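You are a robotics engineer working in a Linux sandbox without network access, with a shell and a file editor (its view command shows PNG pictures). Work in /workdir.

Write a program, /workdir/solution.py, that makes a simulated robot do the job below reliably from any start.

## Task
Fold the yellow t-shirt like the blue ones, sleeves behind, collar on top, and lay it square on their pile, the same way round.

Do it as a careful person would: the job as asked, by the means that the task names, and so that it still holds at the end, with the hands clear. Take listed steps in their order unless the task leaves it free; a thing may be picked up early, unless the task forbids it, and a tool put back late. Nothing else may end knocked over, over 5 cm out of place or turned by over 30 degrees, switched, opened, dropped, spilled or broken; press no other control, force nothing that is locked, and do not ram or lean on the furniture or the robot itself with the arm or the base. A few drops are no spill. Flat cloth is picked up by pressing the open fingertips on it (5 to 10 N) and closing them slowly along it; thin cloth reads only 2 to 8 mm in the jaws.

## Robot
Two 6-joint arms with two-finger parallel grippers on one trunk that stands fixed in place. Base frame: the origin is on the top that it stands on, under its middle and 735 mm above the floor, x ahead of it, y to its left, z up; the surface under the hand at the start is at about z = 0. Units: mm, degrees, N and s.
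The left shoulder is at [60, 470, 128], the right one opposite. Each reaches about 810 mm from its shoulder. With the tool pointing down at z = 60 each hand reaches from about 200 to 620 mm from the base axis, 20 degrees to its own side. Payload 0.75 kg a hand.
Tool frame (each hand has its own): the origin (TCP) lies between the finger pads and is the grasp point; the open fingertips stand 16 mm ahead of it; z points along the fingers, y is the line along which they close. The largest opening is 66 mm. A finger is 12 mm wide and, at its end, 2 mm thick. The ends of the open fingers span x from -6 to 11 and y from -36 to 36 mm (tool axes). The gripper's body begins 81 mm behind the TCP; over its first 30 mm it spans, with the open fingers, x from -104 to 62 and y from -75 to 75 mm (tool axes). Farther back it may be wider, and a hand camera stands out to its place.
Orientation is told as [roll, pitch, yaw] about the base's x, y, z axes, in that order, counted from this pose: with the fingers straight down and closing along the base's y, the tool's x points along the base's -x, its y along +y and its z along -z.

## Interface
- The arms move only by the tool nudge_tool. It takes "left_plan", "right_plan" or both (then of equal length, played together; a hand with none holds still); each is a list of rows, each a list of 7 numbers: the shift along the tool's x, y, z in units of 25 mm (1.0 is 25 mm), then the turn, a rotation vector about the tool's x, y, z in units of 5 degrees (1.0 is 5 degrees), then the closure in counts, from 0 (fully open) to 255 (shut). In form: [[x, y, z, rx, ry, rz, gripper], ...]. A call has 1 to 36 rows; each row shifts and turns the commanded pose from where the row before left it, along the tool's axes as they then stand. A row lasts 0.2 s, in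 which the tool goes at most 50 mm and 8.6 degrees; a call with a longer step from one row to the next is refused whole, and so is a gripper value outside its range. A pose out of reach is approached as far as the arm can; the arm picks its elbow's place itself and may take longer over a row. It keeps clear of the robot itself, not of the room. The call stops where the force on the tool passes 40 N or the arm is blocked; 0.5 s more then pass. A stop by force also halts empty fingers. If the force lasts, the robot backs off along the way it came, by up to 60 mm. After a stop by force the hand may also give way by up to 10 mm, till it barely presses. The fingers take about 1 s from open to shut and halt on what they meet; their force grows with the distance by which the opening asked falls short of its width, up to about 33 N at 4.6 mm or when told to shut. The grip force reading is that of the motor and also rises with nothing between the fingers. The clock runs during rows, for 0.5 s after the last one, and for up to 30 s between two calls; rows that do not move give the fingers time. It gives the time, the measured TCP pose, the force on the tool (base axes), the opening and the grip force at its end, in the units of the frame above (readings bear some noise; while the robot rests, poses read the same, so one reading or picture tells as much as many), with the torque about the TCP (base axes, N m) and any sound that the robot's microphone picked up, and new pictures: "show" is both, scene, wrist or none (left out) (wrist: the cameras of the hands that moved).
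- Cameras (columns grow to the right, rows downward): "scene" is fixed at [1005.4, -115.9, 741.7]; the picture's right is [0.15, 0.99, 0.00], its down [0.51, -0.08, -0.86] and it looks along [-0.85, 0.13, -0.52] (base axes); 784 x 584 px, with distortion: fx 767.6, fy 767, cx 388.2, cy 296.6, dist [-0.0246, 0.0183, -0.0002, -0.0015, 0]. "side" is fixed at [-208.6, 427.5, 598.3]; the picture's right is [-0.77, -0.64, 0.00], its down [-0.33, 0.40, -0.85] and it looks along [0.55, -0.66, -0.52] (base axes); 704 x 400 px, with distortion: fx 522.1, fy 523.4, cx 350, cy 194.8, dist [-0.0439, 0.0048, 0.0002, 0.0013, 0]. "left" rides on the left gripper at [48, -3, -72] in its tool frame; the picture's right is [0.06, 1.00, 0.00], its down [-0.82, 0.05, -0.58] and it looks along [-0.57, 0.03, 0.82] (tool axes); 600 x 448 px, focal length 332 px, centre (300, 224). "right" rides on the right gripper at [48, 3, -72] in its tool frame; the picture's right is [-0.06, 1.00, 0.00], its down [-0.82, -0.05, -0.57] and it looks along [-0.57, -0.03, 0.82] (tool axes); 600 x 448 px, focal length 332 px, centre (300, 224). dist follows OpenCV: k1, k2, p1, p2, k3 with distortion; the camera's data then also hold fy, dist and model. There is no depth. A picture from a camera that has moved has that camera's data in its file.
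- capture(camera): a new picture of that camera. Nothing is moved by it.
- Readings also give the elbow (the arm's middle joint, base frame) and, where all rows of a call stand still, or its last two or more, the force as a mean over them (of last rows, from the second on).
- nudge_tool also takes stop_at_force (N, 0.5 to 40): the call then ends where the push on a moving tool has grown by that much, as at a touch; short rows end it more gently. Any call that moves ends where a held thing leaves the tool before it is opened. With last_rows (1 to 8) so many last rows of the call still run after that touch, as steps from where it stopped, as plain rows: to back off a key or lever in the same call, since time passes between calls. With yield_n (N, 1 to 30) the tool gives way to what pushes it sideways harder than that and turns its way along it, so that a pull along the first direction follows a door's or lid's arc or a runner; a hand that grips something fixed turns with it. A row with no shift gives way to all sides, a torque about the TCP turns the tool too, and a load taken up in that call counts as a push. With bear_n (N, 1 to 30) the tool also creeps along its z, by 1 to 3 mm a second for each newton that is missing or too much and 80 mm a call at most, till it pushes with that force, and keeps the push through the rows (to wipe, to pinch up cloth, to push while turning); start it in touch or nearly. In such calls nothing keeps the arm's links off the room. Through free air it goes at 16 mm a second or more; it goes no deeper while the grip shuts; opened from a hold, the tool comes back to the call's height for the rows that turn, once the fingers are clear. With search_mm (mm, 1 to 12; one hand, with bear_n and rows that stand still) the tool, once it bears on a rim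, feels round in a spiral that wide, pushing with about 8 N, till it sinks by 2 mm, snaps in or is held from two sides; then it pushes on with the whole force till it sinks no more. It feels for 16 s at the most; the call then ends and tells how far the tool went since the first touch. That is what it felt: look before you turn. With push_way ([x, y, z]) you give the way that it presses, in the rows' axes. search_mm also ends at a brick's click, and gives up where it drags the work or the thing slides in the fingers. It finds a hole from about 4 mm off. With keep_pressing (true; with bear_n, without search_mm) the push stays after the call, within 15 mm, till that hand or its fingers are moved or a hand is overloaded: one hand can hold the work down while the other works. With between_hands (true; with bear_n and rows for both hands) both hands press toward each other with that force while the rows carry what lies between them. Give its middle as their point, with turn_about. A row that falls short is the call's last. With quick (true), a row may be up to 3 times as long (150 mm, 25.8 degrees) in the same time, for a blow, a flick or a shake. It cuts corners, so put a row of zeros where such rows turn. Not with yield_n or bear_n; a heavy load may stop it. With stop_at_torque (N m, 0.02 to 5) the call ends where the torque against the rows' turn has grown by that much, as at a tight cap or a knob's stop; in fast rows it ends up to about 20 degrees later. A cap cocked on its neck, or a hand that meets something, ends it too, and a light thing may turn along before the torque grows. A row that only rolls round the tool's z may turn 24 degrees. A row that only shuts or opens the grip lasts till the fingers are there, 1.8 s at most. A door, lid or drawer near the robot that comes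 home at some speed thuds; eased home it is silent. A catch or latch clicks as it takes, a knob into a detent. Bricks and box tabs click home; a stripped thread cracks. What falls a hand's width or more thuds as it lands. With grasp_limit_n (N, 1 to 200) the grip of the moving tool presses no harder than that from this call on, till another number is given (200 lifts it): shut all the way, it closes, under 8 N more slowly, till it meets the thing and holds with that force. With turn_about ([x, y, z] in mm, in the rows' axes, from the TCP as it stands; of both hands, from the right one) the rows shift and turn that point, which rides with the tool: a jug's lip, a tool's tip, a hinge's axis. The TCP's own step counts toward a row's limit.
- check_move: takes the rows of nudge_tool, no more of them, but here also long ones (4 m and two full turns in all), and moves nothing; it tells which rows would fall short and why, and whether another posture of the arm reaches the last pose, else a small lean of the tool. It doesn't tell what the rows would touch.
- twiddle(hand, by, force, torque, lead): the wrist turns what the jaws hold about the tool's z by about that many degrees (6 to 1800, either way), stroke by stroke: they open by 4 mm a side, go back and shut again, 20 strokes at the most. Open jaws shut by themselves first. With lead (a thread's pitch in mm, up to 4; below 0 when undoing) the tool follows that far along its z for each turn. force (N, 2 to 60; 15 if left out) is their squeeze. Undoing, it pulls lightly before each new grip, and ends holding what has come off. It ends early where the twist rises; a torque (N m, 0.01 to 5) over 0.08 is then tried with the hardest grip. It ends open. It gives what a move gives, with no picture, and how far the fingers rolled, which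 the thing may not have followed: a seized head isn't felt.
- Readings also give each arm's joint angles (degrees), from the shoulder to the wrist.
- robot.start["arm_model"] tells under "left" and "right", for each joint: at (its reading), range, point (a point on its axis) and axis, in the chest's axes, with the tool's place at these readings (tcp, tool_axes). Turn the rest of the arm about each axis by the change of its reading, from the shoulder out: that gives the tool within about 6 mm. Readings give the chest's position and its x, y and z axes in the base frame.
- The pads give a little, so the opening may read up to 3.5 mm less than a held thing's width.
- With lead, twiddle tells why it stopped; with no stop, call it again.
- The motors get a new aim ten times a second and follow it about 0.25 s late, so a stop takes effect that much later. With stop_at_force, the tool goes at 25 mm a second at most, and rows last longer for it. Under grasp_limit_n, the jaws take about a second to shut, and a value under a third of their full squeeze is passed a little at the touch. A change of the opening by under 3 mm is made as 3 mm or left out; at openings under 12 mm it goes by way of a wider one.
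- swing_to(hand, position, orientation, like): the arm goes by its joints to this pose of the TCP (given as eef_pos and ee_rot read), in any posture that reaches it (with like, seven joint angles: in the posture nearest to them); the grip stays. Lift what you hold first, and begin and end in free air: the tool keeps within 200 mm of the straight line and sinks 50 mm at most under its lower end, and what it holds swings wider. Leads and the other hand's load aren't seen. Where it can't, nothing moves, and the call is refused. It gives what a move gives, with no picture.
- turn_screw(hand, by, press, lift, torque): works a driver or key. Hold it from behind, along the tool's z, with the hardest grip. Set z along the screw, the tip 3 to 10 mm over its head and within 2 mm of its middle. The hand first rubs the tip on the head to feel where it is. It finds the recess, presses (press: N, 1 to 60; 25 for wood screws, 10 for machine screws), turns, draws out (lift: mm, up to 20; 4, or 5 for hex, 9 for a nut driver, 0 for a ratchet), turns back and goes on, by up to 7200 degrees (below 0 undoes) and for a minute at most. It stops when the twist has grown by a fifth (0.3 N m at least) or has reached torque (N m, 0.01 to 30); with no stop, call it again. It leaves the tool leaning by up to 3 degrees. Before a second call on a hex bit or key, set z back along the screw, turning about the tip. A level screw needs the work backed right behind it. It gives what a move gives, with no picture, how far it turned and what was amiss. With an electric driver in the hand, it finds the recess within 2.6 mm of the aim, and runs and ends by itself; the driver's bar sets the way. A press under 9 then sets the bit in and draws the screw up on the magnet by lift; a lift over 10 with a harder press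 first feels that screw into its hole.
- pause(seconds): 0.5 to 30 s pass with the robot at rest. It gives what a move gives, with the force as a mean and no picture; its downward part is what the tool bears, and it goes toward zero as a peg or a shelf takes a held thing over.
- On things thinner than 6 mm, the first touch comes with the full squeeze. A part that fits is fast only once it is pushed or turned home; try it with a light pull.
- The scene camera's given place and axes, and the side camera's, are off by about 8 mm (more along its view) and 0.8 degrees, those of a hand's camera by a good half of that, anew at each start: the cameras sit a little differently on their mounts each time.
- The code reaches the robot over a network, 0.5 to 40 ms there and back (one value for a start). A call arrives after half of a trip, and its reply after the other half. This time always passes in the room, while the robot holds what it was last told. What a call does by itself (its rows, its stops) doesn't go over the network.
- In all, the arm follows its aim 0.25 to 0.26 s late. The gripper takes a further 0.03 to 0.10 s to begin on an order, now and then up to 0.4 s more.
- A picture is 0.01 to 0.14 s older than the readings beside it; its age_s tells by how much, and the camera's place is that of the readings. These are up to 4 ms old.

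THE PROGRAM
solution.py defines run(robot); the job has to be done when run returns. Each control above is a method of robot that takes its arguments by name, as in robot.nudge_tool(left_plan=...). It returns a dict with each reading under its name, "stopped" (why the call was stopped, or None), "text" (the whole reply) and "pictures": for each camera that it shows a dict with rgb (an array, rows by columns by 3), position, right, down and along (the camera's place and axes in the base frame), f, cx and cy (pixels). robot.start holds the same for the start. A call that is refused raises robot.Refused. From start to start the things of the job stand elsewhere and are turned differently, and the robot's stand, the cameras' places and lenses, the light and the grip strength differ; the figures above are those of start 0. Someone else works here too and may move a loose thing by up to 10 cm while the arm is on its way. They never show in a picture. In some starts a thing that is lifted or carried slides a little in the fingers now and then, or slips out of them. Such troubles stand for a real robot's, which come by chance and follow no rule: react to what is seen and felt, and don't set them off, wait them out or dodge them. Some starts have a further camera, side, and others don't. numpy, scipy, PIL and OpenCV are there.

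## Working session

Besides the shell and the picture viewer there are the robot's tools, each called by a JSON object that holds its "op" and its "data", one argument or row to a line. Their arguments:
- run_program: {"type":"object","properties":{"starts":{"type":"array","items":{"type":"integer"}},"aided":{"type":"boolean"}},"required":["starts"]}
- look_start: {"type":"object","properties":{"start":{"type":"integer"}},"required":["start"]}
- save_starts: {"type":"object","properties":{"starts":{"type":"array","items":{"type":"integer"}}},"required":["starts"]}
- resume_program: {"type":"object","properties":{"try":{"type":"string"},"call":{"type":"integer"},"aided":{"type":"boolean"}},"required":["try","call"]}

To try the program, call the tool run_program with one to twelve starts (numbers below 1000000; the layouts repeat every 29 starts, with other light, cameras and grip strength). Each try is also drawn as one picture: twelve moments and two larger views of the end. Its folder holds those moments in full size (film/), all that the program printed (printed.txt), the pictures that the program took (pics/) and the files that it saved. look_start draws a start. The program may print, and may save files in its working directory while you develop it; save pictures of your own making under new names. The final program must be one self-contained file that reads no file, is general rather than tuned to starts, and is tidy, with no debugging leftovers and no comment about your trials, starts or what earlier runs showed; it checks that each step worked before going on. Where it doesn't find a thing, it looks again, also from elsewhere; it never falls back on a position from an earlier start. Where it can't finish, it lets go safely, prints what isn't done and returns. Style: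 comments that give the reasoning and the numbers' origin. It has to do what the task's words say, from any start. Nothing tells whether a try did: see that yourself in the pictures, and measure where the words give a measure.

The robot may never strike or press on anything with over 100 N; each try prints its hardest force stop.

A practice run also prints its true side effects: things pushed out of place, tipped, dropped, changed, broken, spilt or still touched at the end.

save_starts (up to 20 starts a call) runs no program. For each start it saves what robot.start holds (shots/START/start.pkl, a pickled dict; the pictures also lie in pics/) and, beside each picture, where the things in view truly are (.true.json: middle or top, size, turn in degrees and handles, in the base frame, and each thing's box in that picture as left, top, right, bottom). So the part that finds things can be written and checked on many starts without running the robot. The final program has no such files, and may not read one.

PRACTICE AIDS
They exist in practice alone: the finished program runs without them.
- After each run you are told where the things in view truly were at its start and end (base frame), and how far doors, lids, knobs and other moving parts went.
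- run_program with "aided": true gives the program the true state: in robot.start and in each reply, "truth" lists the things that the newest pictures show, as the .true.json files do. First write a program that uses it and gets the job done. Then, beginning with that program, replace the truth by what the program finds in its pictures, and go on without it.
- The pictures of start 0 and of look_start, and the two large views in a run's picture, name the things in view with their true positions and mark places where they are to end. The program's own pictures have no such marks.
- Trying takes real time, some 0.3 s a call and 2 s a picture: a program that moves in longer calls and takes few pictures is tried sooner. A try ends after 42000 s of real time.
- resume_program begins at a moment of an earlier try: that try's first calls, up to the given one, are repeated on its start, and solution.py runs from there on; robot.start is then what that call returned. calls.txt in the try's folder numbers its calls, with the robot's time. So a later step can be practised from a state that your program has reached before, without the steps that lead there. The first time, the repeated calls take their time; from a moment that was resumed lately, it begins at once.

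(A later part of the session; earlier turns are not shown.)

```bash
cd /workdir; cat > dev/lib0.py <<'E'
import numpy as np, cv2, time, os, pickle, sys
from scipy.spatial.transform import Rotation as Rot, Slerp
R0=np.diag([-1.,1,-1])
def rpy(r,p,y): return Rot.from_euler('xyz',[r,p,y],degrees=True).as_matrix()@R0
H=('left','right')
SIDE={'left':1,'right':-1}
def ik(h,p,R):
    """joint angles (6) or None"""
    sg=SIDE[h]
    w=np.array(p,float)-199.7*R[:,2]-np.array([60,470*sg,128])
    az=np.arctan2(w[1],w[0]); r=np.hypot(w[0],w[1]); d=np.hypot(r,w[2])
    if d>604 or d<60: return None
    a=np.arctan2(w[2],r)+np.arccos(np.clip((306**2+d*d-300**2)/(2*306*d),-1,1))
    el=np.arctan2(w[2]-306*np.sin(a),r-306*np.cos(a))
    q2=90-np.degrees(a)-11.22; q4=90-q2-np.degrees(el)
    F=Rot.from_euler('ZY',[az,-el]).as_matrix()   # x along the forearm
    G=F.T@np.c_[R[:,2],R[:,1],-R[:,0]]   # x: tool z, y: tool y, z: -tool x
    a1,a2,a3=Rot.from_matrix(G).as_euler('XYX',degrees=True)
    if abs(a1)>120: a1,a2,a3=(a1+360)%360-180,-a2,(a3+360)%360-180
    return np.array([-sg*np.degrees(az),q2,q4,-sg*a1,a2,-sg*a3])
LIM=np.array([[-175,175],[-104,70],[2,178],[-175,175],[-105,126],[-175,175]])
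def margin(h,p,R):
    q=ik(h,p,R)
    if q is None: return -99
    return min((q-LIM[:,0]).min(),(LIM[:,1]-q).min())
def aim(h,p,tilt,spin):
    """tool leaning outward from its shoulder by tilt, rolled by spin from the arm's plane"""
    az=np.degrees(np.arctan2(p[1]-470*SIDE[h],p[0]-60))
    return Rot.from_euler('ZYZ',[az,-tilt,spin],degrees=True).as_matrix()@R0
class Bot:
    def __init__(s,robot):
        s.r=robot; s.last=robot.start; s.grip={h:0 if s.last[h+'_width']>30 else 255 for h in H}
        s.cmd={h:s.pose(h) for h in H}; s.n=0; s.t0=time.time(); s.log=[]
    def pose(s,h): return np.array(s.last[h+'_eef_pos'],float),rpy(*s.last[h+'_ee_rot'])
    def show(s,tag='',hs=H):
        l=s.last
        print(f"[{time.time()-s.t0:.0f}s t={l['t']} call {s.n}] {tag}",'stop=',l['stopped'],[x for x in l['text'].split('\n') if ':' not in x or ('reach' in x)])
        for h in hs: print('   ',h,'cmd',np.round(s.cmd[h][0],1),'at',l[h+'_eef_pos'],l[h+'_ee_rot'],'F',l[h+'_ft_force'],'w',l[h+'_width'],l[h+'_finger_force'])
    def rows(s,h,poses,grips):
        p,R=s.cmd[h]; out=[]
        for (q,Q),g in zip(poses,grips):
            out.append([*(R.T@(q-p)/25),*(Rot.from_matrix(R.T@Q).as_rotvec(degrees=True)/5),int(g)]); p,R=q,Q
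            if margin(h,q,Q)<0: print('!! unreachable',h,np.round(q),ik(h,q,Q))
        s.cmd[h]=(p,R); s.grip[h]=grips[-1]
        return [[float(v) for v in r[:6]]+[r[6]] for r in out]
    def call(s,plans,tag='',**kw):
        n=len(next(iter(plans.values())))
        for i in range(0,n,36):
            s.last=s.r.nudge_tool(**{k+'_plan':v[i:i+36] for k,v in plans.items()},**kw); s.n+=1
            if s.last['stopped'] or 'out of reach' in s.last['text'] or 'bear_n' in kw:
                for h in plans: s.cmd[h]=s.pose(h)
                break
        s.show(tag,list(plans)); return s.last
    def go(s,left=None,right=None,step=40,n=None,tag='',**kw):
        T={h:v for h,v in zip(H,(left,right)) if v is not None}
        if n is None:
            n=1
            for h,(q,Q,g) in T.items():
                p,R=s.cmd[h]
                n=max(n,int(np.ceil(np.linalg.norm(np.array(q)-p)/step)),int(np.ceil(Rot.from_matrix(R.T@Q).magnitude()*57.3/8)))
        plans={}
        for h,(q,Q,g) in T.items():
            p,R=s.cmd[h]; q=np.array(q,float); rv=Rot.from_matrix(R.T@Q).as_rotvec()
            ts=np.arange(1,n+1)/n
            plans[h]=s.rows(h,[(p+(q-p)*t,R@Rot.from_rotvec(rv*t).as_matrix()) for t in ts],[g]*n)
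        return s.call(plans,tag,**kw)
    def cap(s,c,tag=None):
        r=s.r.capture(camera=c); s.n+=1; s.log.append((s.n,tag,c,r,{k:v for k,v in s.last.items() if k not in('pictures','arm_model')})); return r
    def save(s):
        pickle.dump(s.log,open('log.pkl','wb'))
E
cat > dev/e1.py <<'E'
def run(robot):
    b=Bot(robot)
    y=[t for t in robot.start['truth'] if 'yellow' in t['name']][0]
    c=np.array(y['centre'])
    pl,pr=[330,230,450],[330,-230,450]
    b.go(left=(pl,aim('left',pl,25,0),0),right=(pr,aim('right',pr,25,0),0),tag='up')
    print(b.last['text'],ik('left',*b.pose('left')),ik('right',*b.pose('right')))
    for cam in ('left','right','scene','side'):
        r=b.cap(cam)
    b.go(left=([c[0],c[1],200],rpy(0,0,0),0),tag='over')
    b.cap('left')
    b.go(left=([c[0],c[1],55],rpy(0,0,0),0),tag='down',step=20)
    b.cap('left')
    b.go(left=([c[0],c[1],55],rpy(0,0,0),255),tag='shut')
    b.cap('left')
    b.go(left=([c[0],c[1],300],rpy(0,0,0),255),tag='lift',step=30)
    p=[280,60,520]
    b.go(left=(p,aim('left',p,45,0),255),tag='lift',step=30)
    for cam in ('left','right','scene','side'):
        r=b.cap(cam); b.show('cap '+cam)
    print(r.get('truth'))
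    b.save()
E
cat dev/lib0.py dev/e1.py > solution.py; cd dev; python3 - <<'E'
from lib0 import *
print(ik('left',[308.9, 297.8, 363.9],rpy(0.2, 10.7, 0.2)),'[31.1, 1.1, 0.0, 62.5, 6.7, 125.5, 34.7]')
print(ik('right',[351.6, -351.1, 296.7],rpy(-0.5, 13.6, 0.0)),'[19.6, 1.4, 0.0, 76.3, 4.6, 115.3, 20.9]')
for p,t in (([330,230,450],25),([280,60,520],45)): print(ik('left',p,aim('left',p,t,0)))
E
```

```text
[ 31.13725664   1.1005108   62.54565642   6.59590017 125.44480158
  34.71917269] [31.1, 1.1, 0.0, 62.5, 6.7, 125.5, 34.7]
[ 19.61325899   1.29912972  76.36965991   4.48430188 115.26522127
  21.00855993] [19.6, 1.4, 0.0, 76.3, 4.6, 115.3, 20.9]
[ 4.16335393e+01 -8.59823217e-01  4.85405262e+01  3.76512452e-15
  1.07319297e+02 -8.03680061e-15]
None
```

{"op": "run_program", "data": {
  "starts": [10],
  "aided": true
}}

```text
start 10: the program ran to its end; ended at 17 s after 17 calls; force stops 0; side effects: child tee is still touched; picture: runs/005_start10/film.png
truly, at the start (base frame, mm): yellow t-shirt middle [216.0, 73.0, 31.0], its own corners (two of the hem, then the upper outer ends) [[192.0, 50.0, 8.0], [218.0, 54.0, 1.0], [305.0, 18.0, 1.0], [151.0, 153.0, 2.0]], the middle of its top edge [249.0, 106.0, 2.0], 22% lying open; folded blue t-shirt middle [249.0, -233.0, 31.0], turned -102.0 degrees; folded blue t-shirt middle [251.0, -236.0, 10.0], turned -103.0 degrees
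truly, at the end (base frame, mm): yellow t-shirt middle [268.0, 53.0, 352.0], its own corners (two of the hem, then the upper outer ends) [[267.0, 57.0, 350.0], [288.0, 30.0, 317.0], [300.0, -13.0, 274.0], [236.0, 99.0, 173.0]], the middle of its top edge [317.0, 61.0, 289.0], 15% lying open; folded blue t-shirt middle [249.0, -233.0, 31.0], turned -102.0 degrees; folded blue t-shirt middle [251.0, -236.0, 10.0], turned -103.0 degrees
 None
[89s t=16.7 call 13] lift stop= None ['left hand out of reach, approached as far as the arm can: row 8 (row 8: the arm is stretched; short by 25.0 mm and 7.0 degrees)']
    left cmd [259.1  62.9 452.8] at [259.1, 62.9, 452.8] [-5.8, -31.7, -40.1] F [-2.9, 3.5, -3.0] w 7.8 10.3
[90s t=16.7 call 14] cap left stop= None ['left hand out of reach, approached as far as the arm can: row 8 (row 8: the arm is stretched; short by 25.0 mm and 7.0 degrees)']
    left cmd [259.1  62.9 452.8] at [259.1, 62.9, 452.8] [-5.8, -31.7, -40.1] F [-2.9, 3.5, -3.0] w 7.8 10.3
    right cmd [ 330. -230.  450.] at [328.5, -229.9, 449.4] [-0.5, -24.8, 41.7] F [-6.1, -6.4, -13.6] w 66.0 0.0
[91s t=16.7 call 15] cap right stop= None ['left hand out of reach, approached as far as the arm can: row 8 (row 8: the arm is stretched; short by 25.0 mm and 7.0 degrees)']
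    left cmd [259.1  62.9 452.8] at [259.1, 62.9, 452.8] [-5.8, -31.7, -40.1] F [-2.9, 3.5, -3.0] w 7.8 10.3
    right cmd [ 330. -230.  450.] at [328.5, -229.9, 449.4] [-0.5, -24.8, 41.7] F [-6.1, -6.4, -13.6] w 66.0 0.0
[91s t=16.7 call 16] cap scene stop= None ['left hand out of reach, approached as far as the arm can: row 8 (row 8: the arm is stretched; short by 25.0 mm and 7.0 degrees)']
    left cmd [259.1  62.9 452.8] at [259.1, 62.9, 452.8] [-5.8, -31.7, -40.1] F [-2.9, 3.5, -3.0] w 7.8 10.3
    right cmd [ 330. -230.  450.] at [328.5, -229.9, 449.4] [-0.5, -24.8, 41.7] F [-6.1, -6.4, -13.6] w 66.0 0.0
[92s t=16.7 call 17] cap side stop= None ['left hand out of reach, approached as far as the arm can: row 8 (row 8: the arm is stretched; short by 25.0 mm and 7.0 degrees)']
    left cmd [259.1  62.9 452.8] at [259.1, 62.9, 452.8] [-5.8, -31.7, -40.1] F [-2.9, 3.5, -3.0] w 7.8 10.3
    right cmd [ 330. -230.  450.] at [328.5, -229.9, 449.4] [-0.5, -24.8, 41.7] F [-6.1, -6.4, -13.6] w 66.0 0.0
[{'name': 'yellow t-shirt', 'centre': [268.0, 53.0, 352.0], 'corners': [[264.0, 138.0, 248.0], [182.0, 77.0, 373.0], [258.0, -43.0, 352.0], [376.0, 28.0, 308.0]], 'top_z': 469.0, 'own_corners': [[267.0, 57.0, 350.0], [288.0, 30.0, 317.0], [300.0, -13.0, 274.0], [236.0, 99.0, 173.0]], 'lies_open': 0.15, 'neck': [317.0, 61.0, 289.0]}, {'name': 'folded blue t-shirt', 'centre': [249.0, -233.0, 31.0], 'size': [189.0, 229.0, 21.0], 'yaw': -102.0, 'tilt': 0, 'foot_top_z': [21.0, 42.0]}, {'name': 'folded blue t-shirt', 'centre': [251.0, -236.0, 10.0], 'size': [189.0, 229.0, 21.0], 'yaw': -103.0, 'tilt': 0, 'foot_top_z': [0.0, 21.0]}]
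```

```bash
cd /workdir; head -32 runs/005_start10/printed.txt | cut -c1-200 | grep -v '^left_\|^right_'; sed -n 33,44p runs/005_start10/printed.txt | cut -c1-200
cat > dev/mont.py <<'E'
import sys,cv2,numpy as np,glob,os
def mont(files,out,w=600,cols=3):
    ims=[]
    for f in files:
        im=cv2.imread(f) if isinstance(f,str) else f
        s=min(w/im.shape[1],w*.75/im.shape[0]); im=cv2.resize(im,None,fx=s,fy=s,interpolation=cv2.INTER_AREA if s<1 else cv2.INTER_CUBIC)
        c=np.zeros((int(w*.75)+1,w+1,3),np.uint8); c[:im.shape[0],:im.shape[1]]=im
        if isinstance(f,str): cv2.putText(c,os.path.basename(f)[:-4],(4,16),0,0.55,(0,0,255),2)
        ims.append(c)
    while len(ims)%cols: ims.append(np.zeros_like(ims[0]))
    cv2.imwrite(out,np.vstack([np.hstack(ims[i:i+cols]) for i in range(0,len(ims),cols)]),[1,88])
if __name__=='__main__':
    fs=[]
    for a in sys.argv[3:]: fs+=sorted(glob.glob(a))
    mont(fs,'/workdir/view/a.jpg',int(sys.argv[1]),int(sys.argv[2]))
E
python3 dev/mont.py 480 4 'runs/005_start10/pics/00[1-9]*.png' 'runs/005_start10/pics/01*.png'
```

```text
[1s t=2.5 call 1] up stop= None []
    left cmd [330. 230. 450.] at [329.0, 232.3, 449.3] [0.0, -24.6, -41.1] F [-5.2, 5.0, -9.4] w 66.0 0.0
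    right cmd [ 330. -230.  450.] at [328.4, -230.0, 449.3] [-0.5, -24.8, 41.7] F [-6.6, -6.7, -13.9] w 66.0 0.1
t: 2.5
left joints allow a turn about the tool's z of: [170.0, -170.0]
right joints allow a turn about the tool's z of: [170.0, -170.0]
chest position: [0.0, 0.1, 128.0]
chest axes: [[1.0, 0.0, 0.0], [0.0, 1.0, 0.0], [0.0, 0.0, 1.0]] [ 41.57526233  -1.11268171  48.88504946  -0.20758883 107.62826978
   0.3692609 ] [ 42.19520288  -1.07030613  48.90928367  -0.74149083 107.36439368
   0.22825982]
[5s t=4.6 call 6] over stop= None []
    left cmd [216.  73. 200.] at [217.0, 73.9, 202.6] [0.2, -0.8, 0.0] F [-0.2, -1.6, 4.2] w 66.0 0.1
[10s t=6.7 call 8] down stop= None []
    left cmd [216.  73.  55.] at [216.8, 72.4, 58.3] [0.2, -0.7, -0.3] F [-0.5, -2.0, 4.1] w 66.0 0.0
[56s t=12.3 call 10] shut stop= None []
    left cmd [216.  73.  55.] at [217.0, 72.9, 56.7] [0.2, -0.4, -0.1] F [-1.0, -0.7, 2.4] w 7.8 11.2
[75s t=14.6 call 12] lift stop= None []
    left cmd [216.  73. 300.] at [217.9, 73.8, 298.3] [0.6, -0.2, 0.3] F [-3.6, 11.4, -8.4] w 7.8 10.6
!! unreachable left [261.  64. 454.] None
!! unreachable left [267.  63. 476.] None
!! unreachable left [274.  61. 498.] None
!! unreachable left [280.  60. 520.] None
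[89s t=16.7 call 13] lift stop= None ['left hand out of reach, approached as far as the arm can: row 8 (row 8: the arm is stretched; short by 25.0 mm and 7.0 degrees)']
    left cmd [259.1  62.9 452.8] at [259.1, 62.9, 452.8] [-5.8, -31.7, -40.1] F [-2.9, 3.5, -3.0] w 7.8 10.3
[90s t=16.7 call 14] cap left stop= None ['left hand out of reach, approached as far as the arm can: row 8 (row 8: the arm is stretched; short by 25.0 mm and 7.0 degrees)']
    left cmd [259.1  62.9 452.8] at [259.1, 62.9, 452.8] [-5.8, -31.7, -40.1] F [-2.9, 3.5, -3.0] w 7.8 10.3
    right cmd [ 330. -230.  450.] at [328.5, -229.9, 449.4] [-0.5, -24.8, 41.7] F [-6.1, -6.4, -13.6] w 66.0 0.0
[91s t=16.7 call 15] cap right stop= None ['left hand out of reach, approached as far as the arm can: row 8 (row 8: the arm is stretched; short by 25.0 mm and 7.0 degrees)']
```

View /workdir/view/a.jpg

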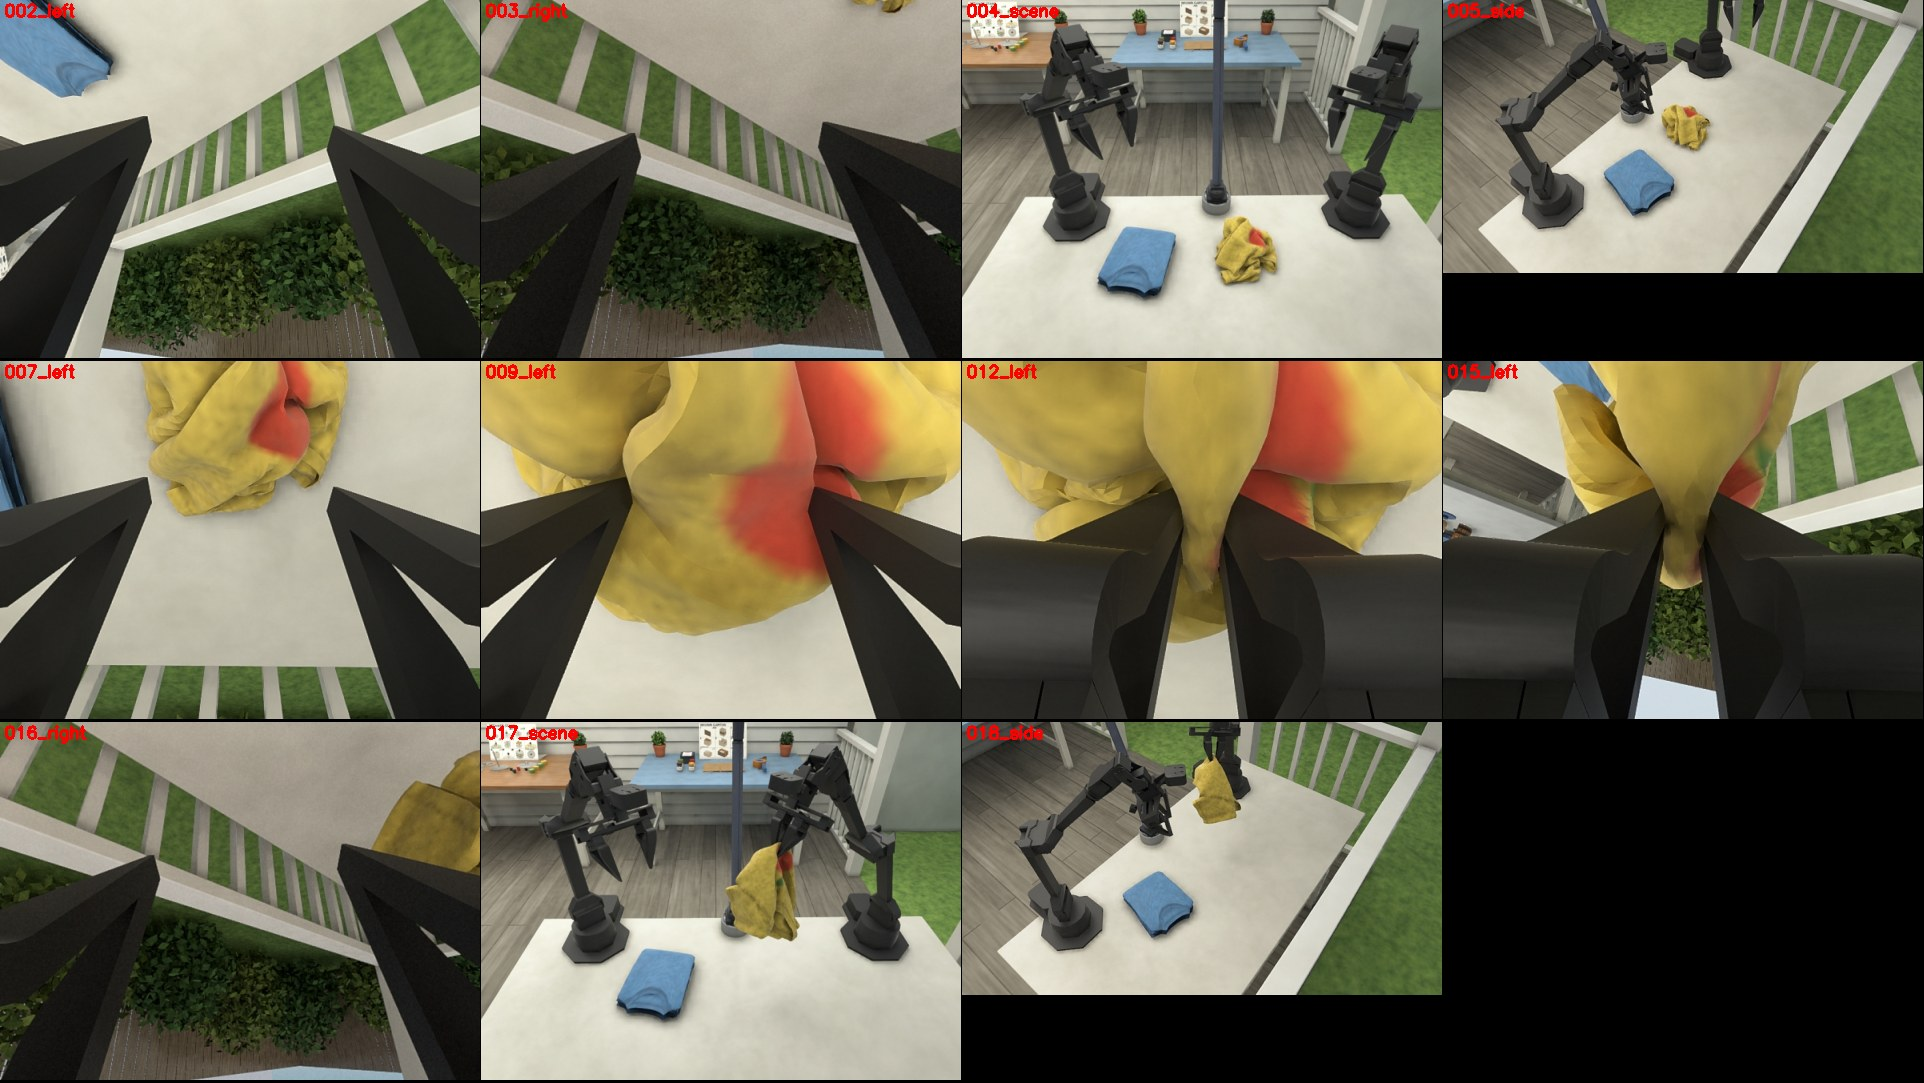

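```bash
cd /workdir; cat >> dev/lib0.py <<'E'
CAMP={'left':np.array([48,-3,-72.]),'right':np.array([48,3,-72.])}
CAMR={'left':np.array([[.06,1,0],[-.82,.05,-.58],[-.57,.03,.82]]).T,'right':np.array([[-.06,1,0],[-.82,-.05,-.57],[-.57,-.03,.82]]).T}
for _h in H: CAMR[_h]=Rot.from_matrix(CAMR[_h]).as_matrix()
def view_pose(h,c,at,up):
    """tool pose putting the camera at c looking at 'at', picture's top toward azimuth up"""
    z=np.array(at,float)-c; z/=np.linalg.norm(z)
    u=np.array([np.cos(np.radians(up)),np.sin(np.radians(up)),0]); y=-(u-z*(u@z)); y/=np.linalg.norm(y)
    R=np.c_[np.cross(y,z),y,z]@CAMR[h].T
    return np.array(c)-R@CAMP[h],R
def fk(h,q):
    sg=SIDE[h]; az=np.radians(-sg*q[0]); a=np.radians(90-q[1]-11.22); el=np.radians(90-q[1]-q[2])
    r=306*np.cos(a)+300*np.cos(el); z=306*np.sin(a)+300*np.sin(el)
    G=Rot.from_euler('ZY',[az,-el]).as_matrix()@Rot.from_euler('XYX',[-sg*q[3],q[4],-sg*q[5]],degrees=True).as_matrix()
    R=np.c_[-G[:,2],G[:,1],G[:,0]]
    return np.array([60+r*np.cos(az),470*sg+r*np.sin(az),128+z])+199.7*R[:,2],R
def jgo(s,left=None,right=None,tag='',step=40,rstep=8,**kw):
    T={h:v for h,v in zip(H,(left,right)) if v is not None}
    Q={h:(ik(h,*s.cmd[h]),ik(h,np.array(v[0],float),v[1])) for h,v in T.items()}
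    n=1
    while True:
        P={h:[fk(h,a+(b-a)*t) for t in np.arange(n+1)/n] for h,(a,b) in Q.items()}
        if all(np.linalg.norm(u[0]-v[0])<step and Rot.from_matrix(u[1].T@v[1]).magnitude()*57.3<rstep for p in P.values() for u,v in zip(p,p[1:])): break
        n+=1
    return s.call({h:s.rows(h,P[h][1:],[T[h][2]]*n) for h in T},tag,**kw)
Bot.jgo=jgo
E
cat > dev/e2.py <<'E'
def run(robot):
    b=Bot(robot); rng=np.random.default_rng(1)
    park={h:([330,470*SIDE[h],300],rpy(0,0,0),0) for h in H}
    b.jgo(**park)
    b.cap('scene'); b.cap('side')
    for h in H:
        sg=SIDE[h]; V=[]
        while len(V)<16:
            c=np.array([rng.uniform(200,430),sg*rng.uniform(-50,350),rng.uniform(270,620)])
            at=[rng.uniform(150,350),rng.uniform(-150,150),0]
            p,R=view_pose(h,c,at,rng.uniform(-180,180))
            q=ik(h,p,R)
            if margin(h,p,R)>8 and abs(q[3])<80 and q[4]>15 and p[2]>200 and np.hypot(*p[:2])>220 and p[0]<480: V.append((q[5],p,R))
        V.sort(key=lambda v:v[0])
        for _,p,R in V:
            b.jgo(**{h:(p,R,0)}); b.cap(h,'v')
        b.jgo(**{h:park[h]})
    b.save()
E
cat dev/lib0.py dev/e2.py > solution.py; cd dev; python3 -c "
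from lib0 import *
q=np.array([30,10,70,20,80,-100.])
for h in H: print(ik(h,*fk(h,q)))"
```

```text
[  30.   10.   70.   20.   80. -100.]
[  30.   10.   70.   20.   80. -100.]
```

{"op": "run_program", "data": {
  "starts": [10,8,4,26],
  "aided": true
}}

```text
start 10: the program ran to its end; ended at 81 s after 69 calls; force stops 0; side effects: none; picture: runs/006_start10/film.png
truly, at the start (base frame, mm): yellow t-shirt middle [216.0, 73.0, 31.0], its own corners (two of the hem, then the upper outer ends) [[192.0, 50.0, 8.0], [218.0, 54.0, 1.0], [305.0, 18.0, 1.0], [151.0, 153.0, 2.0]], the middle of its top edge [249.0, 106.0, 2.0], 22% lying open; folded blue t-shirt middle [249.0, -233.0, 31.0], turned -102.0 degrees; folded blue t-shirt middle [251.0, -236.0, 10.0], turned -103.0 degrees
truly, at the end (base frame, mm): yellow t-shirt middle [216.0, 73.0, 31.0], its own corners (two of the hem, then the upper outer ends) [[192.0, 50.0, 8.0], [218.0, 54.0, 1.0], [305.0, 18.0, 1.0], [151.0, 153.0, 2.0]], the middle of its top edge [249.0, 106.0, 2.0], 22% lying open; folded blue t-shirt middle [249.0, -233.0, 31.0], turned -102.0 degrees; folded blue t-shirt middle [251.0, -236.0, 10.0], turned -103.0 degrees
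   right cmd [343.2 -29.5 325.6] at [341.8, -31.8, 320.0] [-10.9, 40.1, -154.1] F [-4.8, -9.1, -6.3] w 66.0 0.0
[42s t=51.5 call 39]  stop= None []
    right cmd [ 262.6 -143.   382.9] at [264.0, -138.7, 378.9] [-17.7, 40.6, -161.8] F [3.2, 7.1, 5.6] w 66.0 0.0
[44s t=54.1 call 41]  stop= None []
    right cmd [ 303.4 -252.6  222.5] at [304.7, -252.2, 221.8] [-38.7, -5.6, 151.8] F [7.4, 1.7, 2.6] w 66.0 0.1
[46s t=56.2 call 43]  stop= None []
    right cmd [ 345.1 -111.6  331.2] at [341.6, -112.3, 327.8] [-8.8, 27.0, -176.0] F [-4.0, -9.2, -8.1] w 66.0 0.1
[48s t=57.5 call 45]  stop= None []
    right cmd [248.5 -38.7 356.8] at [246.1, -37.6, 351.5] [-2.3, 37.4, -163.5] F [-1.8, -11.8, -10.2] w 66.0 0.1
[50s t=59.8 call 47]  stop= None []
    right cmd [ 252.7 -263.5  257.9] at [253.1, -261.1, 257.6] [-33.5, 13.6, 126.0] F [0.5, 5.5, 4.1] w 66.0 0.2
[51s t=61.4 call 49]  stop= None []
    right cmd [ 317.9 -172.4  324.9] at [315.9, -172.6, 322.7] [-12.6, 15.6, 108.8] F [-5.1, -9.6, -8.0] w 66.0 0.1
[53s t=62.3 call 51]  stop= None []
    right cmd [ 265.7 -212.6  297.7] at [265.8, -210.4, 295.4] [-23.8, 7.9, 110.1] F [3.5, 7.3, 5.2] w 66.0 0.1
[55s t=64.8 call 53]  stop= None []
    right cmd [232.4 -76.2 237.7] at [231.3, -77.8, 234.1] [10.4, 13.9, 53.4] F [-7.7, -12.3, -7.3] w 66.0 0.1
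[57s t=67.5 call 55]  stop= None []
    right cmd [ 336.4 -135.3  220.7] at [339.1, -135.9, 211.7] [58.3, 40.5, 19.0] F [13.1, 4.7, -1.3] w 66.0 0.1
[59s t=68.8 call 57]  stop= None []
    right cmd [ 354.2 -223.6  332.5] at [358.7, -221.4, 322.6] [52.5, 28.1, 26.0] F [1.1, 0.7, -4.9] w 66.0 0.0
[60s t=70.6 call 59]  stop= None []
    right cmd [ 245.6 -115.6  320.1] at [245.2, -116.8, 316.3] [20.4, 23.7, 25.0] F [-6.9, -9.2, -7.0] w 66.0 0.2
[63s t=73.7 call 61]  stop= None []
    right cmd [ 340.9 -200.4  477.7] at [345.5, -198.2, 468.5] [-9.5, 63.3, -77.7] F [4.4, 1.4, 0.2] w 66.0 0.0
[64s t=74.8 call 63]  stop= None []
    right cmd [ 252.5 -161.7  468. ] at [257.4, -157.6, 461.2] [1.6, 47.6, -59.7] F [-0.3, 0.6, -5.9] w 66.0 0.0
[66s t=76.6 call 65]  stop= None []
    right cmd [ 342.  -197.3  344.3] at [345.3, -197.1, 338.6] [-36.8, 42.7, -114.4] F [9.9, 4.1, 4.5] w 66.0 0.0
[67s t=77.7 call 67]  stop= None []
    right cmd [ 355.8 -105.6  292.5] at [356.3, -107.6, 289.0] [-41.8, 40.2, -106.7] F [-11.2, -6.5, -5.1] w 66.0 0.1
[70s t=81.4 call 69]  stop= None []
    right cmd [ 330. -470.  300.] at [333.6, -468.1, 299.7] [0.1, -0.1, -0.2] F [8.0, 0.5, 5.5] w 66.0 0.1

start 8: the program ran to its end; ended at 83 s after 69 calls; force stops 0; side effects: none; picture: runs/006_start8/film.png
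truly, at the start (base frame, mm): yellow t-shirt middle [364.0, -190.0, 31.0], its own corners (two of the hem, then the upper outer ends) [[397.0, -193.0, 8.0], [377.0, -176.0, 1.0], [344.0, -88.0, 1.0], [349.0, -293.0, 2.0]], the middle of its top edge [317.0, -189.0, 2.0], 22% lying open; folded blue t-shirt middle [254.0, 247.0, 31.0], turned 56.0 degrees; folded blue t-shirt middle [253.0, 251.0, 10.0], turned 55.0 degrees
truly, at the end (base frame, mm): yellow t-shirt middle [364.0, -190.0, 31.0], its own corners (two of the hem, then the upper outer ends) [[397.0, -193.0, 8.0], [377.0, -176.0, 1.0], [344.0, -88.0, 1.0], [349.0, -293.0, 2.0]], the middle of its top edge [317.0, -189.0, 2.0], 22% lying open; folded blue t-shirt middle [254.0, 247.0, 31.0], turned 56.0 degrees; folded blue t-shirt middle [253.0, 251.0, 10.0], turned 55.0 degrees
[]
    right cmd [343.2 -29.5 325.6] at [343.0, -31.8, 320.8] [-11.5, 40.2, -154.6] F [-4.1, -8.1, -4.9] w 66.0 0.0
[43s t=52.4 call 39]  stop= None []
    right cmd [ 262.6 -143.   382.9] at [264.0, -139.2, 378.9] [-17.8, 40.2, -161.8] F [3.1, 5.2, 3.6] w 66.0 0.1
[45s t=55.0 call 41]  stop= None []
    right cmd [ 303.4 -252.6  222.5] at [304.2, -253.5, 219.3] [-38.7, -5.9, 151.8] F [6.5, 3.0, 3.0] w 66.0 0.1
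[47s t=57.1 call 43]  stop= None []
    right cmd [ 345.1 -111.6  331.2] at [342.4, -111.3, 327.3] [-9.3, 26.6, -176.2] F [-5.0, -7.3, -6.2] w 66.0 0.1
[49s t=58.9 call 45]  stop= None []
    right cmd [248.5 -38.7 356.8] at [247.8, -38.4, 351.5] [-2.4, 37.1, -163.8] F [-0.5, -4.6, -4.4] w 66.0 0.2
[51s t=61.3 call 47]  stop= None []
    right cmd [ 252.7 -263.5  257.9] at [251.9, -261.7, 257.6] [-33.5, 13.2, 126.0] F [1.6, 4.1, 3.8] w 66.0 0.0
[53s t=62.9 call 49]  stop= None []
    right cmd [ 317.9 -172.4  324.9] at [317.6, -173.8, 323.6] [-12.2, 15.3, 108.5] F [-4.6, -7.3, -6.6] w 66.0 0.0
[54s t=63.8 call 51]  stop= None []
    right cmd [ 265.7 -212.6  297.7] at [266.9, -211.4, 295.5] [-23.8, 7.6, 110.0] F [2.8, 5.7, 2.6] w 66.0 0.0
[56s t=66.4 call 53]  stop= None []
    right cmd [232.4 -76.2 237.7] at [233.3, -76.5, 234.3] [10.9, 13.9, 53.5] F [-6.1, -10.5, -6.0] w 66.0 0.1
[58s t=69.2 call 55]  stop= None []
    right cmd [ 336.4 -135.3  220.7] at [339.8, -135.3, 211.8] [58.4, 40.9, 19.1] F [10.7, 5.2, -1.6] w 66.0 0.1
[60s t=70.5 call 57]  stop= None []
    right cmd [ 354.2 -223.6  332.5] at [358.8, -221.5, 319.8] [52.8, 28.3, 26.5] F [2.4, 1.1, -3.7] w 66.0 0.1
[61s t=72.1 call 59]  stop= None []
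    right cmd [ 245.6 -115.6  320.1] at [245.0, -116.5, 316.2] [20.8, 23.7, 25.2] F [-7.4, -9.1, -5.9] w 66.0 0.1
[64s t=75.3 call 61]  stop= None []
    right cmd [ 340.9 -200.4  477.7] at [347.9, -199.5, 468.4] [-10.2, 63.4, -78.5] F [2.2, 0.7, -2.3] w 66.0 0.1
[66s t=76.7 call 63]  stop= None []
    right cmd [ 252.5 -161.7  468. ] at [257.4, -160.2, 462.3] [2.2, 47.6, -59.6] F [0.9, 0.7, -3.1] w 66.0 0.0
[67s t=78.4 call 65]  stop= None []
    right cmd [ 342.  -197.3  344.3] at [345.9, -197.8, 338.5] [-37.3, 42.7, -114.9] F [8.8, 2.6, 3.7] w 66.0 0.0
[69s t=79.6 call 67]  stop= None []
    right cmd [ 355.8 -105.6  292.5] at [356.4, -108.1, 287.2] [-42.2, 40.1, -107.0] F [-9.4, -5.0, -3.4] w 66.0 0.2
[72s t=83.5 call 69]  stop= None []
    right cmd [ 330. -470.  300.] at [333.6, -468.3, 299.6] [0.2, 0.1, 0.1] F [8.0, 2.1, 5.1] w 66.0 0.1

start 4: the program ran to its end; ended at 86 s after 69 calls; force stops 0; side effects: none; picture: runs/006_start4/film.png
truly, at the start (base frame, mm): yellow t-shirt middle [321.0, 76.0, 31.0], its own corners (two of the hem, then the upper outer ends) [[354.0, 82.0, 8.0], [330.0, 93.0, 1.0], [280.0, 172.0, 1.0], [328.0, -27.0, 2.0]], the middle of its top edge [274.0, 68.0, 2.0], 22% lying open; folded blue t-shirt middle [321.0, 482.0, 31.0], turned 55.0 degrees; folded blue t-shirt middle [320.0, 485.0, 10.0], turned 54.0 degrees
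truly, at the end (base frame, mm): yellow t-shirt middle [321.0, 76.0, 31.0], its own corners (two of the hem, then the upper outer ends) [[354.0, 82.0, 8.0], [330.0, 93.0, 1.0], [280.0, 172.0, 1.0], [328.0, -27.0, 2.0]], the middle of its top edge [274.0, 68.0, 2.0], 22% lying open; folded blue t-shirt middle [321.0, 482.0, 31.0], turned 55.0 degrees; folded blue t-shirt middle [320.0, 485.0, 10.0], turned 54.0 degrees
    right cmd [343.2 -29.5 325.6] at [340.9, -33.5, 326.7] [-12.6, 40.8, -155.2] F [-3.6, -7.3, -4.1] w 66.0 0.1
[45s t=54.6 call 39]  stop= None []
    right cmd [ 262.6 -143.   382.9] at [264.3, -143.0, 383.4] [-19.0, 40.9, -162.5] F [3.1, 5.3, 4.7] w 66.0 0.0
[47s t=57.2 call 41]  stop= None []
    right cmd [ 303.4 -252.6  222.5] at [303.7, -253.1, 222.3] [-39.6, -6.2, 152.0] F [6.1, 2.2, 2.5] w 66.0 0.0
[49s t=59.4 call 43]  stop= None []
    right cmd [ 345.1 -111.6  331.2] at [342.2, -114.2, 332.1] [-10.4, 27.0, -176.8] F [-4.1, -6.5, -7.6] w 66.0 0.0
[51s t=60.8 call 45]  stop= None []
    right cmd [248.5 -38.7 356.8] at [245.3, -39.5, 357.8] [-3.9, 37.5, -164.6] F [-1.6, -11.7, -8.0] w 66.0 0.0
[53s t=63.1 call 47]  stop= None []
    right cmd [ 252.7 -263.5  257.9] at [252.4, -262.8, 259.9] [-34.0, 12.6, 126.1] F [0.7, 5.1, 3.4] w 66.0 0.0
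[54s t=64.7 call 49]  stop= None []
    right cmd [ 317.9 -172.4  324.9] at [315.5, -174.0, 326.8] [-12.8, 14.4, 108.6] F [-4.7, -8.4, -6.2] w 66.0 0.0
[56s t=65.7 call 51]  stop= None []
    right cmd [ 265.7 -212.6  297.7] at [266.3, -213.1, 298.0] [-24.0, 6.7, 110.1] F [3.3, 5.4, 3.6] w 66.0 0.0
[58s t=68.4 call 53]  stop= None []
    right cmd [232.4 -76.2 237.7] at [231.3, -76.9, 239.5] [11.5, 12.9, 53.9] F [-6.0, -10.8, -6.9] w 66.0 0.0
[60s t=71.2 call 55]  stop= None []
    right cmd [ 336.4 -135.3  220.7] at [338.9, -135.2, 216.0] [60.0, 40.3, 20.3] F [10.3, 4.6, -0.6] w 66.0 0.1
[62s t=72.8 call 57]  stop= None []
    right cmd [ 354.2 -223.6  332.5] at [357.6, -224.6, 325.0] [53.4, 27.7, 26.6] F [0.2, 1.2, -5.0] w 66.0 0.0
[64s t=74.4 call 59]  stop= None []
    right cmd [ 245.6 -115.6  320.1] at [244.3, -117.3, 317.2] [21.7, 23.9, 25.8] F [-3.0, -3.0, -3.5] w 66.0 0.1
[66s t=77.6 call 61]  stop= None []
    right cmd [ 340.9 -200.4  477.7] at [346.1, -202.5, 470.8] [-9.8, 64.5, -77.8] F [2.4, 0.5, -2.5] w 66.0 0.0
[67s t=78.7 call 63]  stop= None []
    right cmd [ 252.5 -161.7  468. ] at [256.6, -161.5, 465.7] [2.4, 48.6, -59.2] F [1.5, 0.6, -2.6] w 66.0 0.1
[69s t=80.5 call 65]  stop= None []
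    right cmd [ 342.  -197.3  344.3] at [344.4, -199.1, 342.9] [-37.4, 43.5, -114.8] F [10.3, 2.6, 3.9] w 66.0 0.0
[71s t=81.7 call 67]  stop= None []
    right cmd [ 355.8 -105.6  292.5] at [354.7, -109.1, 293.6] [-42.0, 41.2, -106.9] F [-9.1, -5.8, -4.0] w 66.0 0.0
[73s t=85.7 call 69]  stop= None []
    right cmd [ 330. -470.  300.] at [332.7, -471.4, 297.7] [1.2, 0.2, 0.0] F [7.8, -0.4, 4.0] w 66.0 0.1

start 26: the program ran to its end; ended at 82 s after 69 calls; force stops 0; side effects: none; picture: runs/006_start26/film.png
truly, at the start (base frame, mm): yellow t-shirt middle [127.0, 161.0, 31.0], its own corners (two of the hem, then the upper outer ends) [[94.0, 150.0, 8.0], [120.0, 143.0, 1.0], [181.0, 72.0, 1.0], [104.0, 261.0, 2.0]], the middle of its top edge [171.0, 176.0, 2.0], 21% lying open; folded blue t-shirt middle [179.0, -118.0, 31.0], turned -89.0 degrees
truly, at the end (base frame, mm): yellow t-shirt middle [127.0, 161.0, 31.0], its own corners (two of the hem, then the upper outer ends) [[94.0, 150.0, 8.0], [120.0, 143.0, 1.0], [181.0, 72.0, 1.0], [104.0, 261.0, 2.0]], the middle of its top edge [171.0, 176.0, 2.0], 21% lying open
   right cmd [343.2 -29.5 325.6] at [340.0, -32.4, 321.0] [-10.9, 40.2, -154.1] F [-5.0, -8.9, -5.0] w 66.0 0.0
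[43s t=51.8 call 39]  stop= None []
    right cmd [ 262.6 -143.   382.9] at [263.6, -140.2, 378.7] [-17.9, 40.7, -161.7] F [2.5, 7.4, 5.6] w 66.0 0.2
[45s t=54.4 call 41]  stop= None []
    right cmd [ 303.4 -252.6  222.5] at [304.0, -253.5, 220.6] [-38.9, -5.8, 151.5] F [6.7, 4.4, 2.8] w 66.0 0.0
[46s t=56.6 call 43]  stop= None []
    right cmd [ 345.1 -111.6  331.2] at [343.2, -112.0, 327.1] [-9.0, 26.9, -176.1] F [-5.2, -9.4, -7.2] w 66.0 0.0
[48s t=57.9 call 45]  stop= None []
    right cmd [248.5 -38.7 356.8] at [244.9, -38.9, 350.3] [-2.1, 37.5, -163.4] F [-1.3, -11.5, -8.9] w 66.0 0.0
[50s t=60.2 call 47]  stop= None []
    right cmd [ 252.7 -263.5  257.9] at [252.9, -261.7, 256.8] [-33.5, 13.6, 126.1] F [2.1, 5.6, 5.0] w 66.0 0.1
[51s t=61.8 call 49]  stop= None []
    right cmd [ 317.9 -172.4  324.9] at [316.4, -172.6, 321.2] [-12.5, 15.5, 108.7] F [-4.3, -8.8, -8.4] w 66.0 0.0
[53s t=62.8 call 51]  stop= None []
    right cmd [ 265.7 -212.6  297.7] at [266.3, -211.6, 294.1] [-23.9, 7.7, 110.3] F [3.3, 5.7, 5.3] w 66.0 0.1
[55s t=65.3 call 53]  stop= None []
    right cmd [232.4 -76.2 237.7] at [232.6, -78.6, 234.1] [10.6, 13.7, 53.5] F [-7.3, -12.2, -7.0] w 66.0 0.1
[57s t=68.0 call 55]  stop= None []
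    right cmd [ 336.4 -135.3  220.7] at [339.5, -136.3, 212.2] [58.4, 40.3, 19.2] F [10.2, 4.7, -0.2] w 66.0 0.0
[59s t=69.3 call 57]  stop= None []
    right cmd [ 354.2 -223.6  332.5] at [357.3, -222.2, 321.8] [52.6, 28.1, 26.3] F [-0.6, 0.4, -5.5] w 66.0 0.1
[60s t=70.9 call 59]  stop= None []
    right cmd [ 245.6 -115.6  320.1] at [244.7, -117.2, 315.3] [20.7, 23.9, 25.4] F [-6.5, -7.7, -5.9] w 66.0 0.0
[62s t=74.0 call 61]  stop= None []
    right cmd [ 340.9 -200.4  477.7] at [345.6, -199.6, 468.9] [-9.0, 63.5, -77.2] F [3.7, 1.5, -0.9] w 66.0 0.1
[64s t=75.1 call 63]  stop= None []
    right cmd [ 252.5 -161.7  468. ] at [254.4, -160.4, 463.7] [3.0, 47.7, -58.7] F [7.9, 4.9, 7.9] w 66.0 0.1
[66s t=76.9 call 65]  stop= None []
    right cmd [ 342.  -197.3  344.3] at [344.3, -197.2, 340.8] [-36.4, 42.7, -114.3] F [10.3, 2.9, 4.5] w 66.0 0.0
[67s t=78.0 call 67]  stop= None []
    right cmd [ 355.8 -105.6  292.5] at [352.8, -107.6, 289.4] [-41.4, 39.9, -106.3] F [-10.5, -5.7, -5.3] w 66.0 0.0
[70s t=81.7 call 69]  stop= None []
    right cmd [ 330. -470.  300.] at [333.2, -468.7, 300.1] [0.2, 0.2, -0.1] F [8.1, -0.5, 4.6] w 66.0 0.1
```

```bash
cd /workdir; stat -c '%y %n' runs/006_*/solution.py runs/006_*/log.pkl; python3 dev/mont.py 400 4 'runs/006_start8/pics/*_left.png'
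```

```text
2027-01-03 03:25:06.033631238 +0000 runs/006_start10/solution.py
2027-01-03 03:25:04.362654914 +0000 runs/006_start26/solution.py
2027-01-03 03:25:06.199925016 +0000 runs/006_start4/solution.py
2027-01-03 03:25:05.792251058 +0000 runs/006_start8/solution.py
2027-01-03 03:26:16.238658350 +0000 runs/006_start10/log.pkl
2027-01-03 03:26:14.706658277 +0000 runs/006_start26/log.pkl
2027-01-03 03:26:20.258658542 +0000 runs/006_start4/log.pkl
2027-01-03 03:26:18.106658439 +0000 runs/006_start8/log.pkl
```

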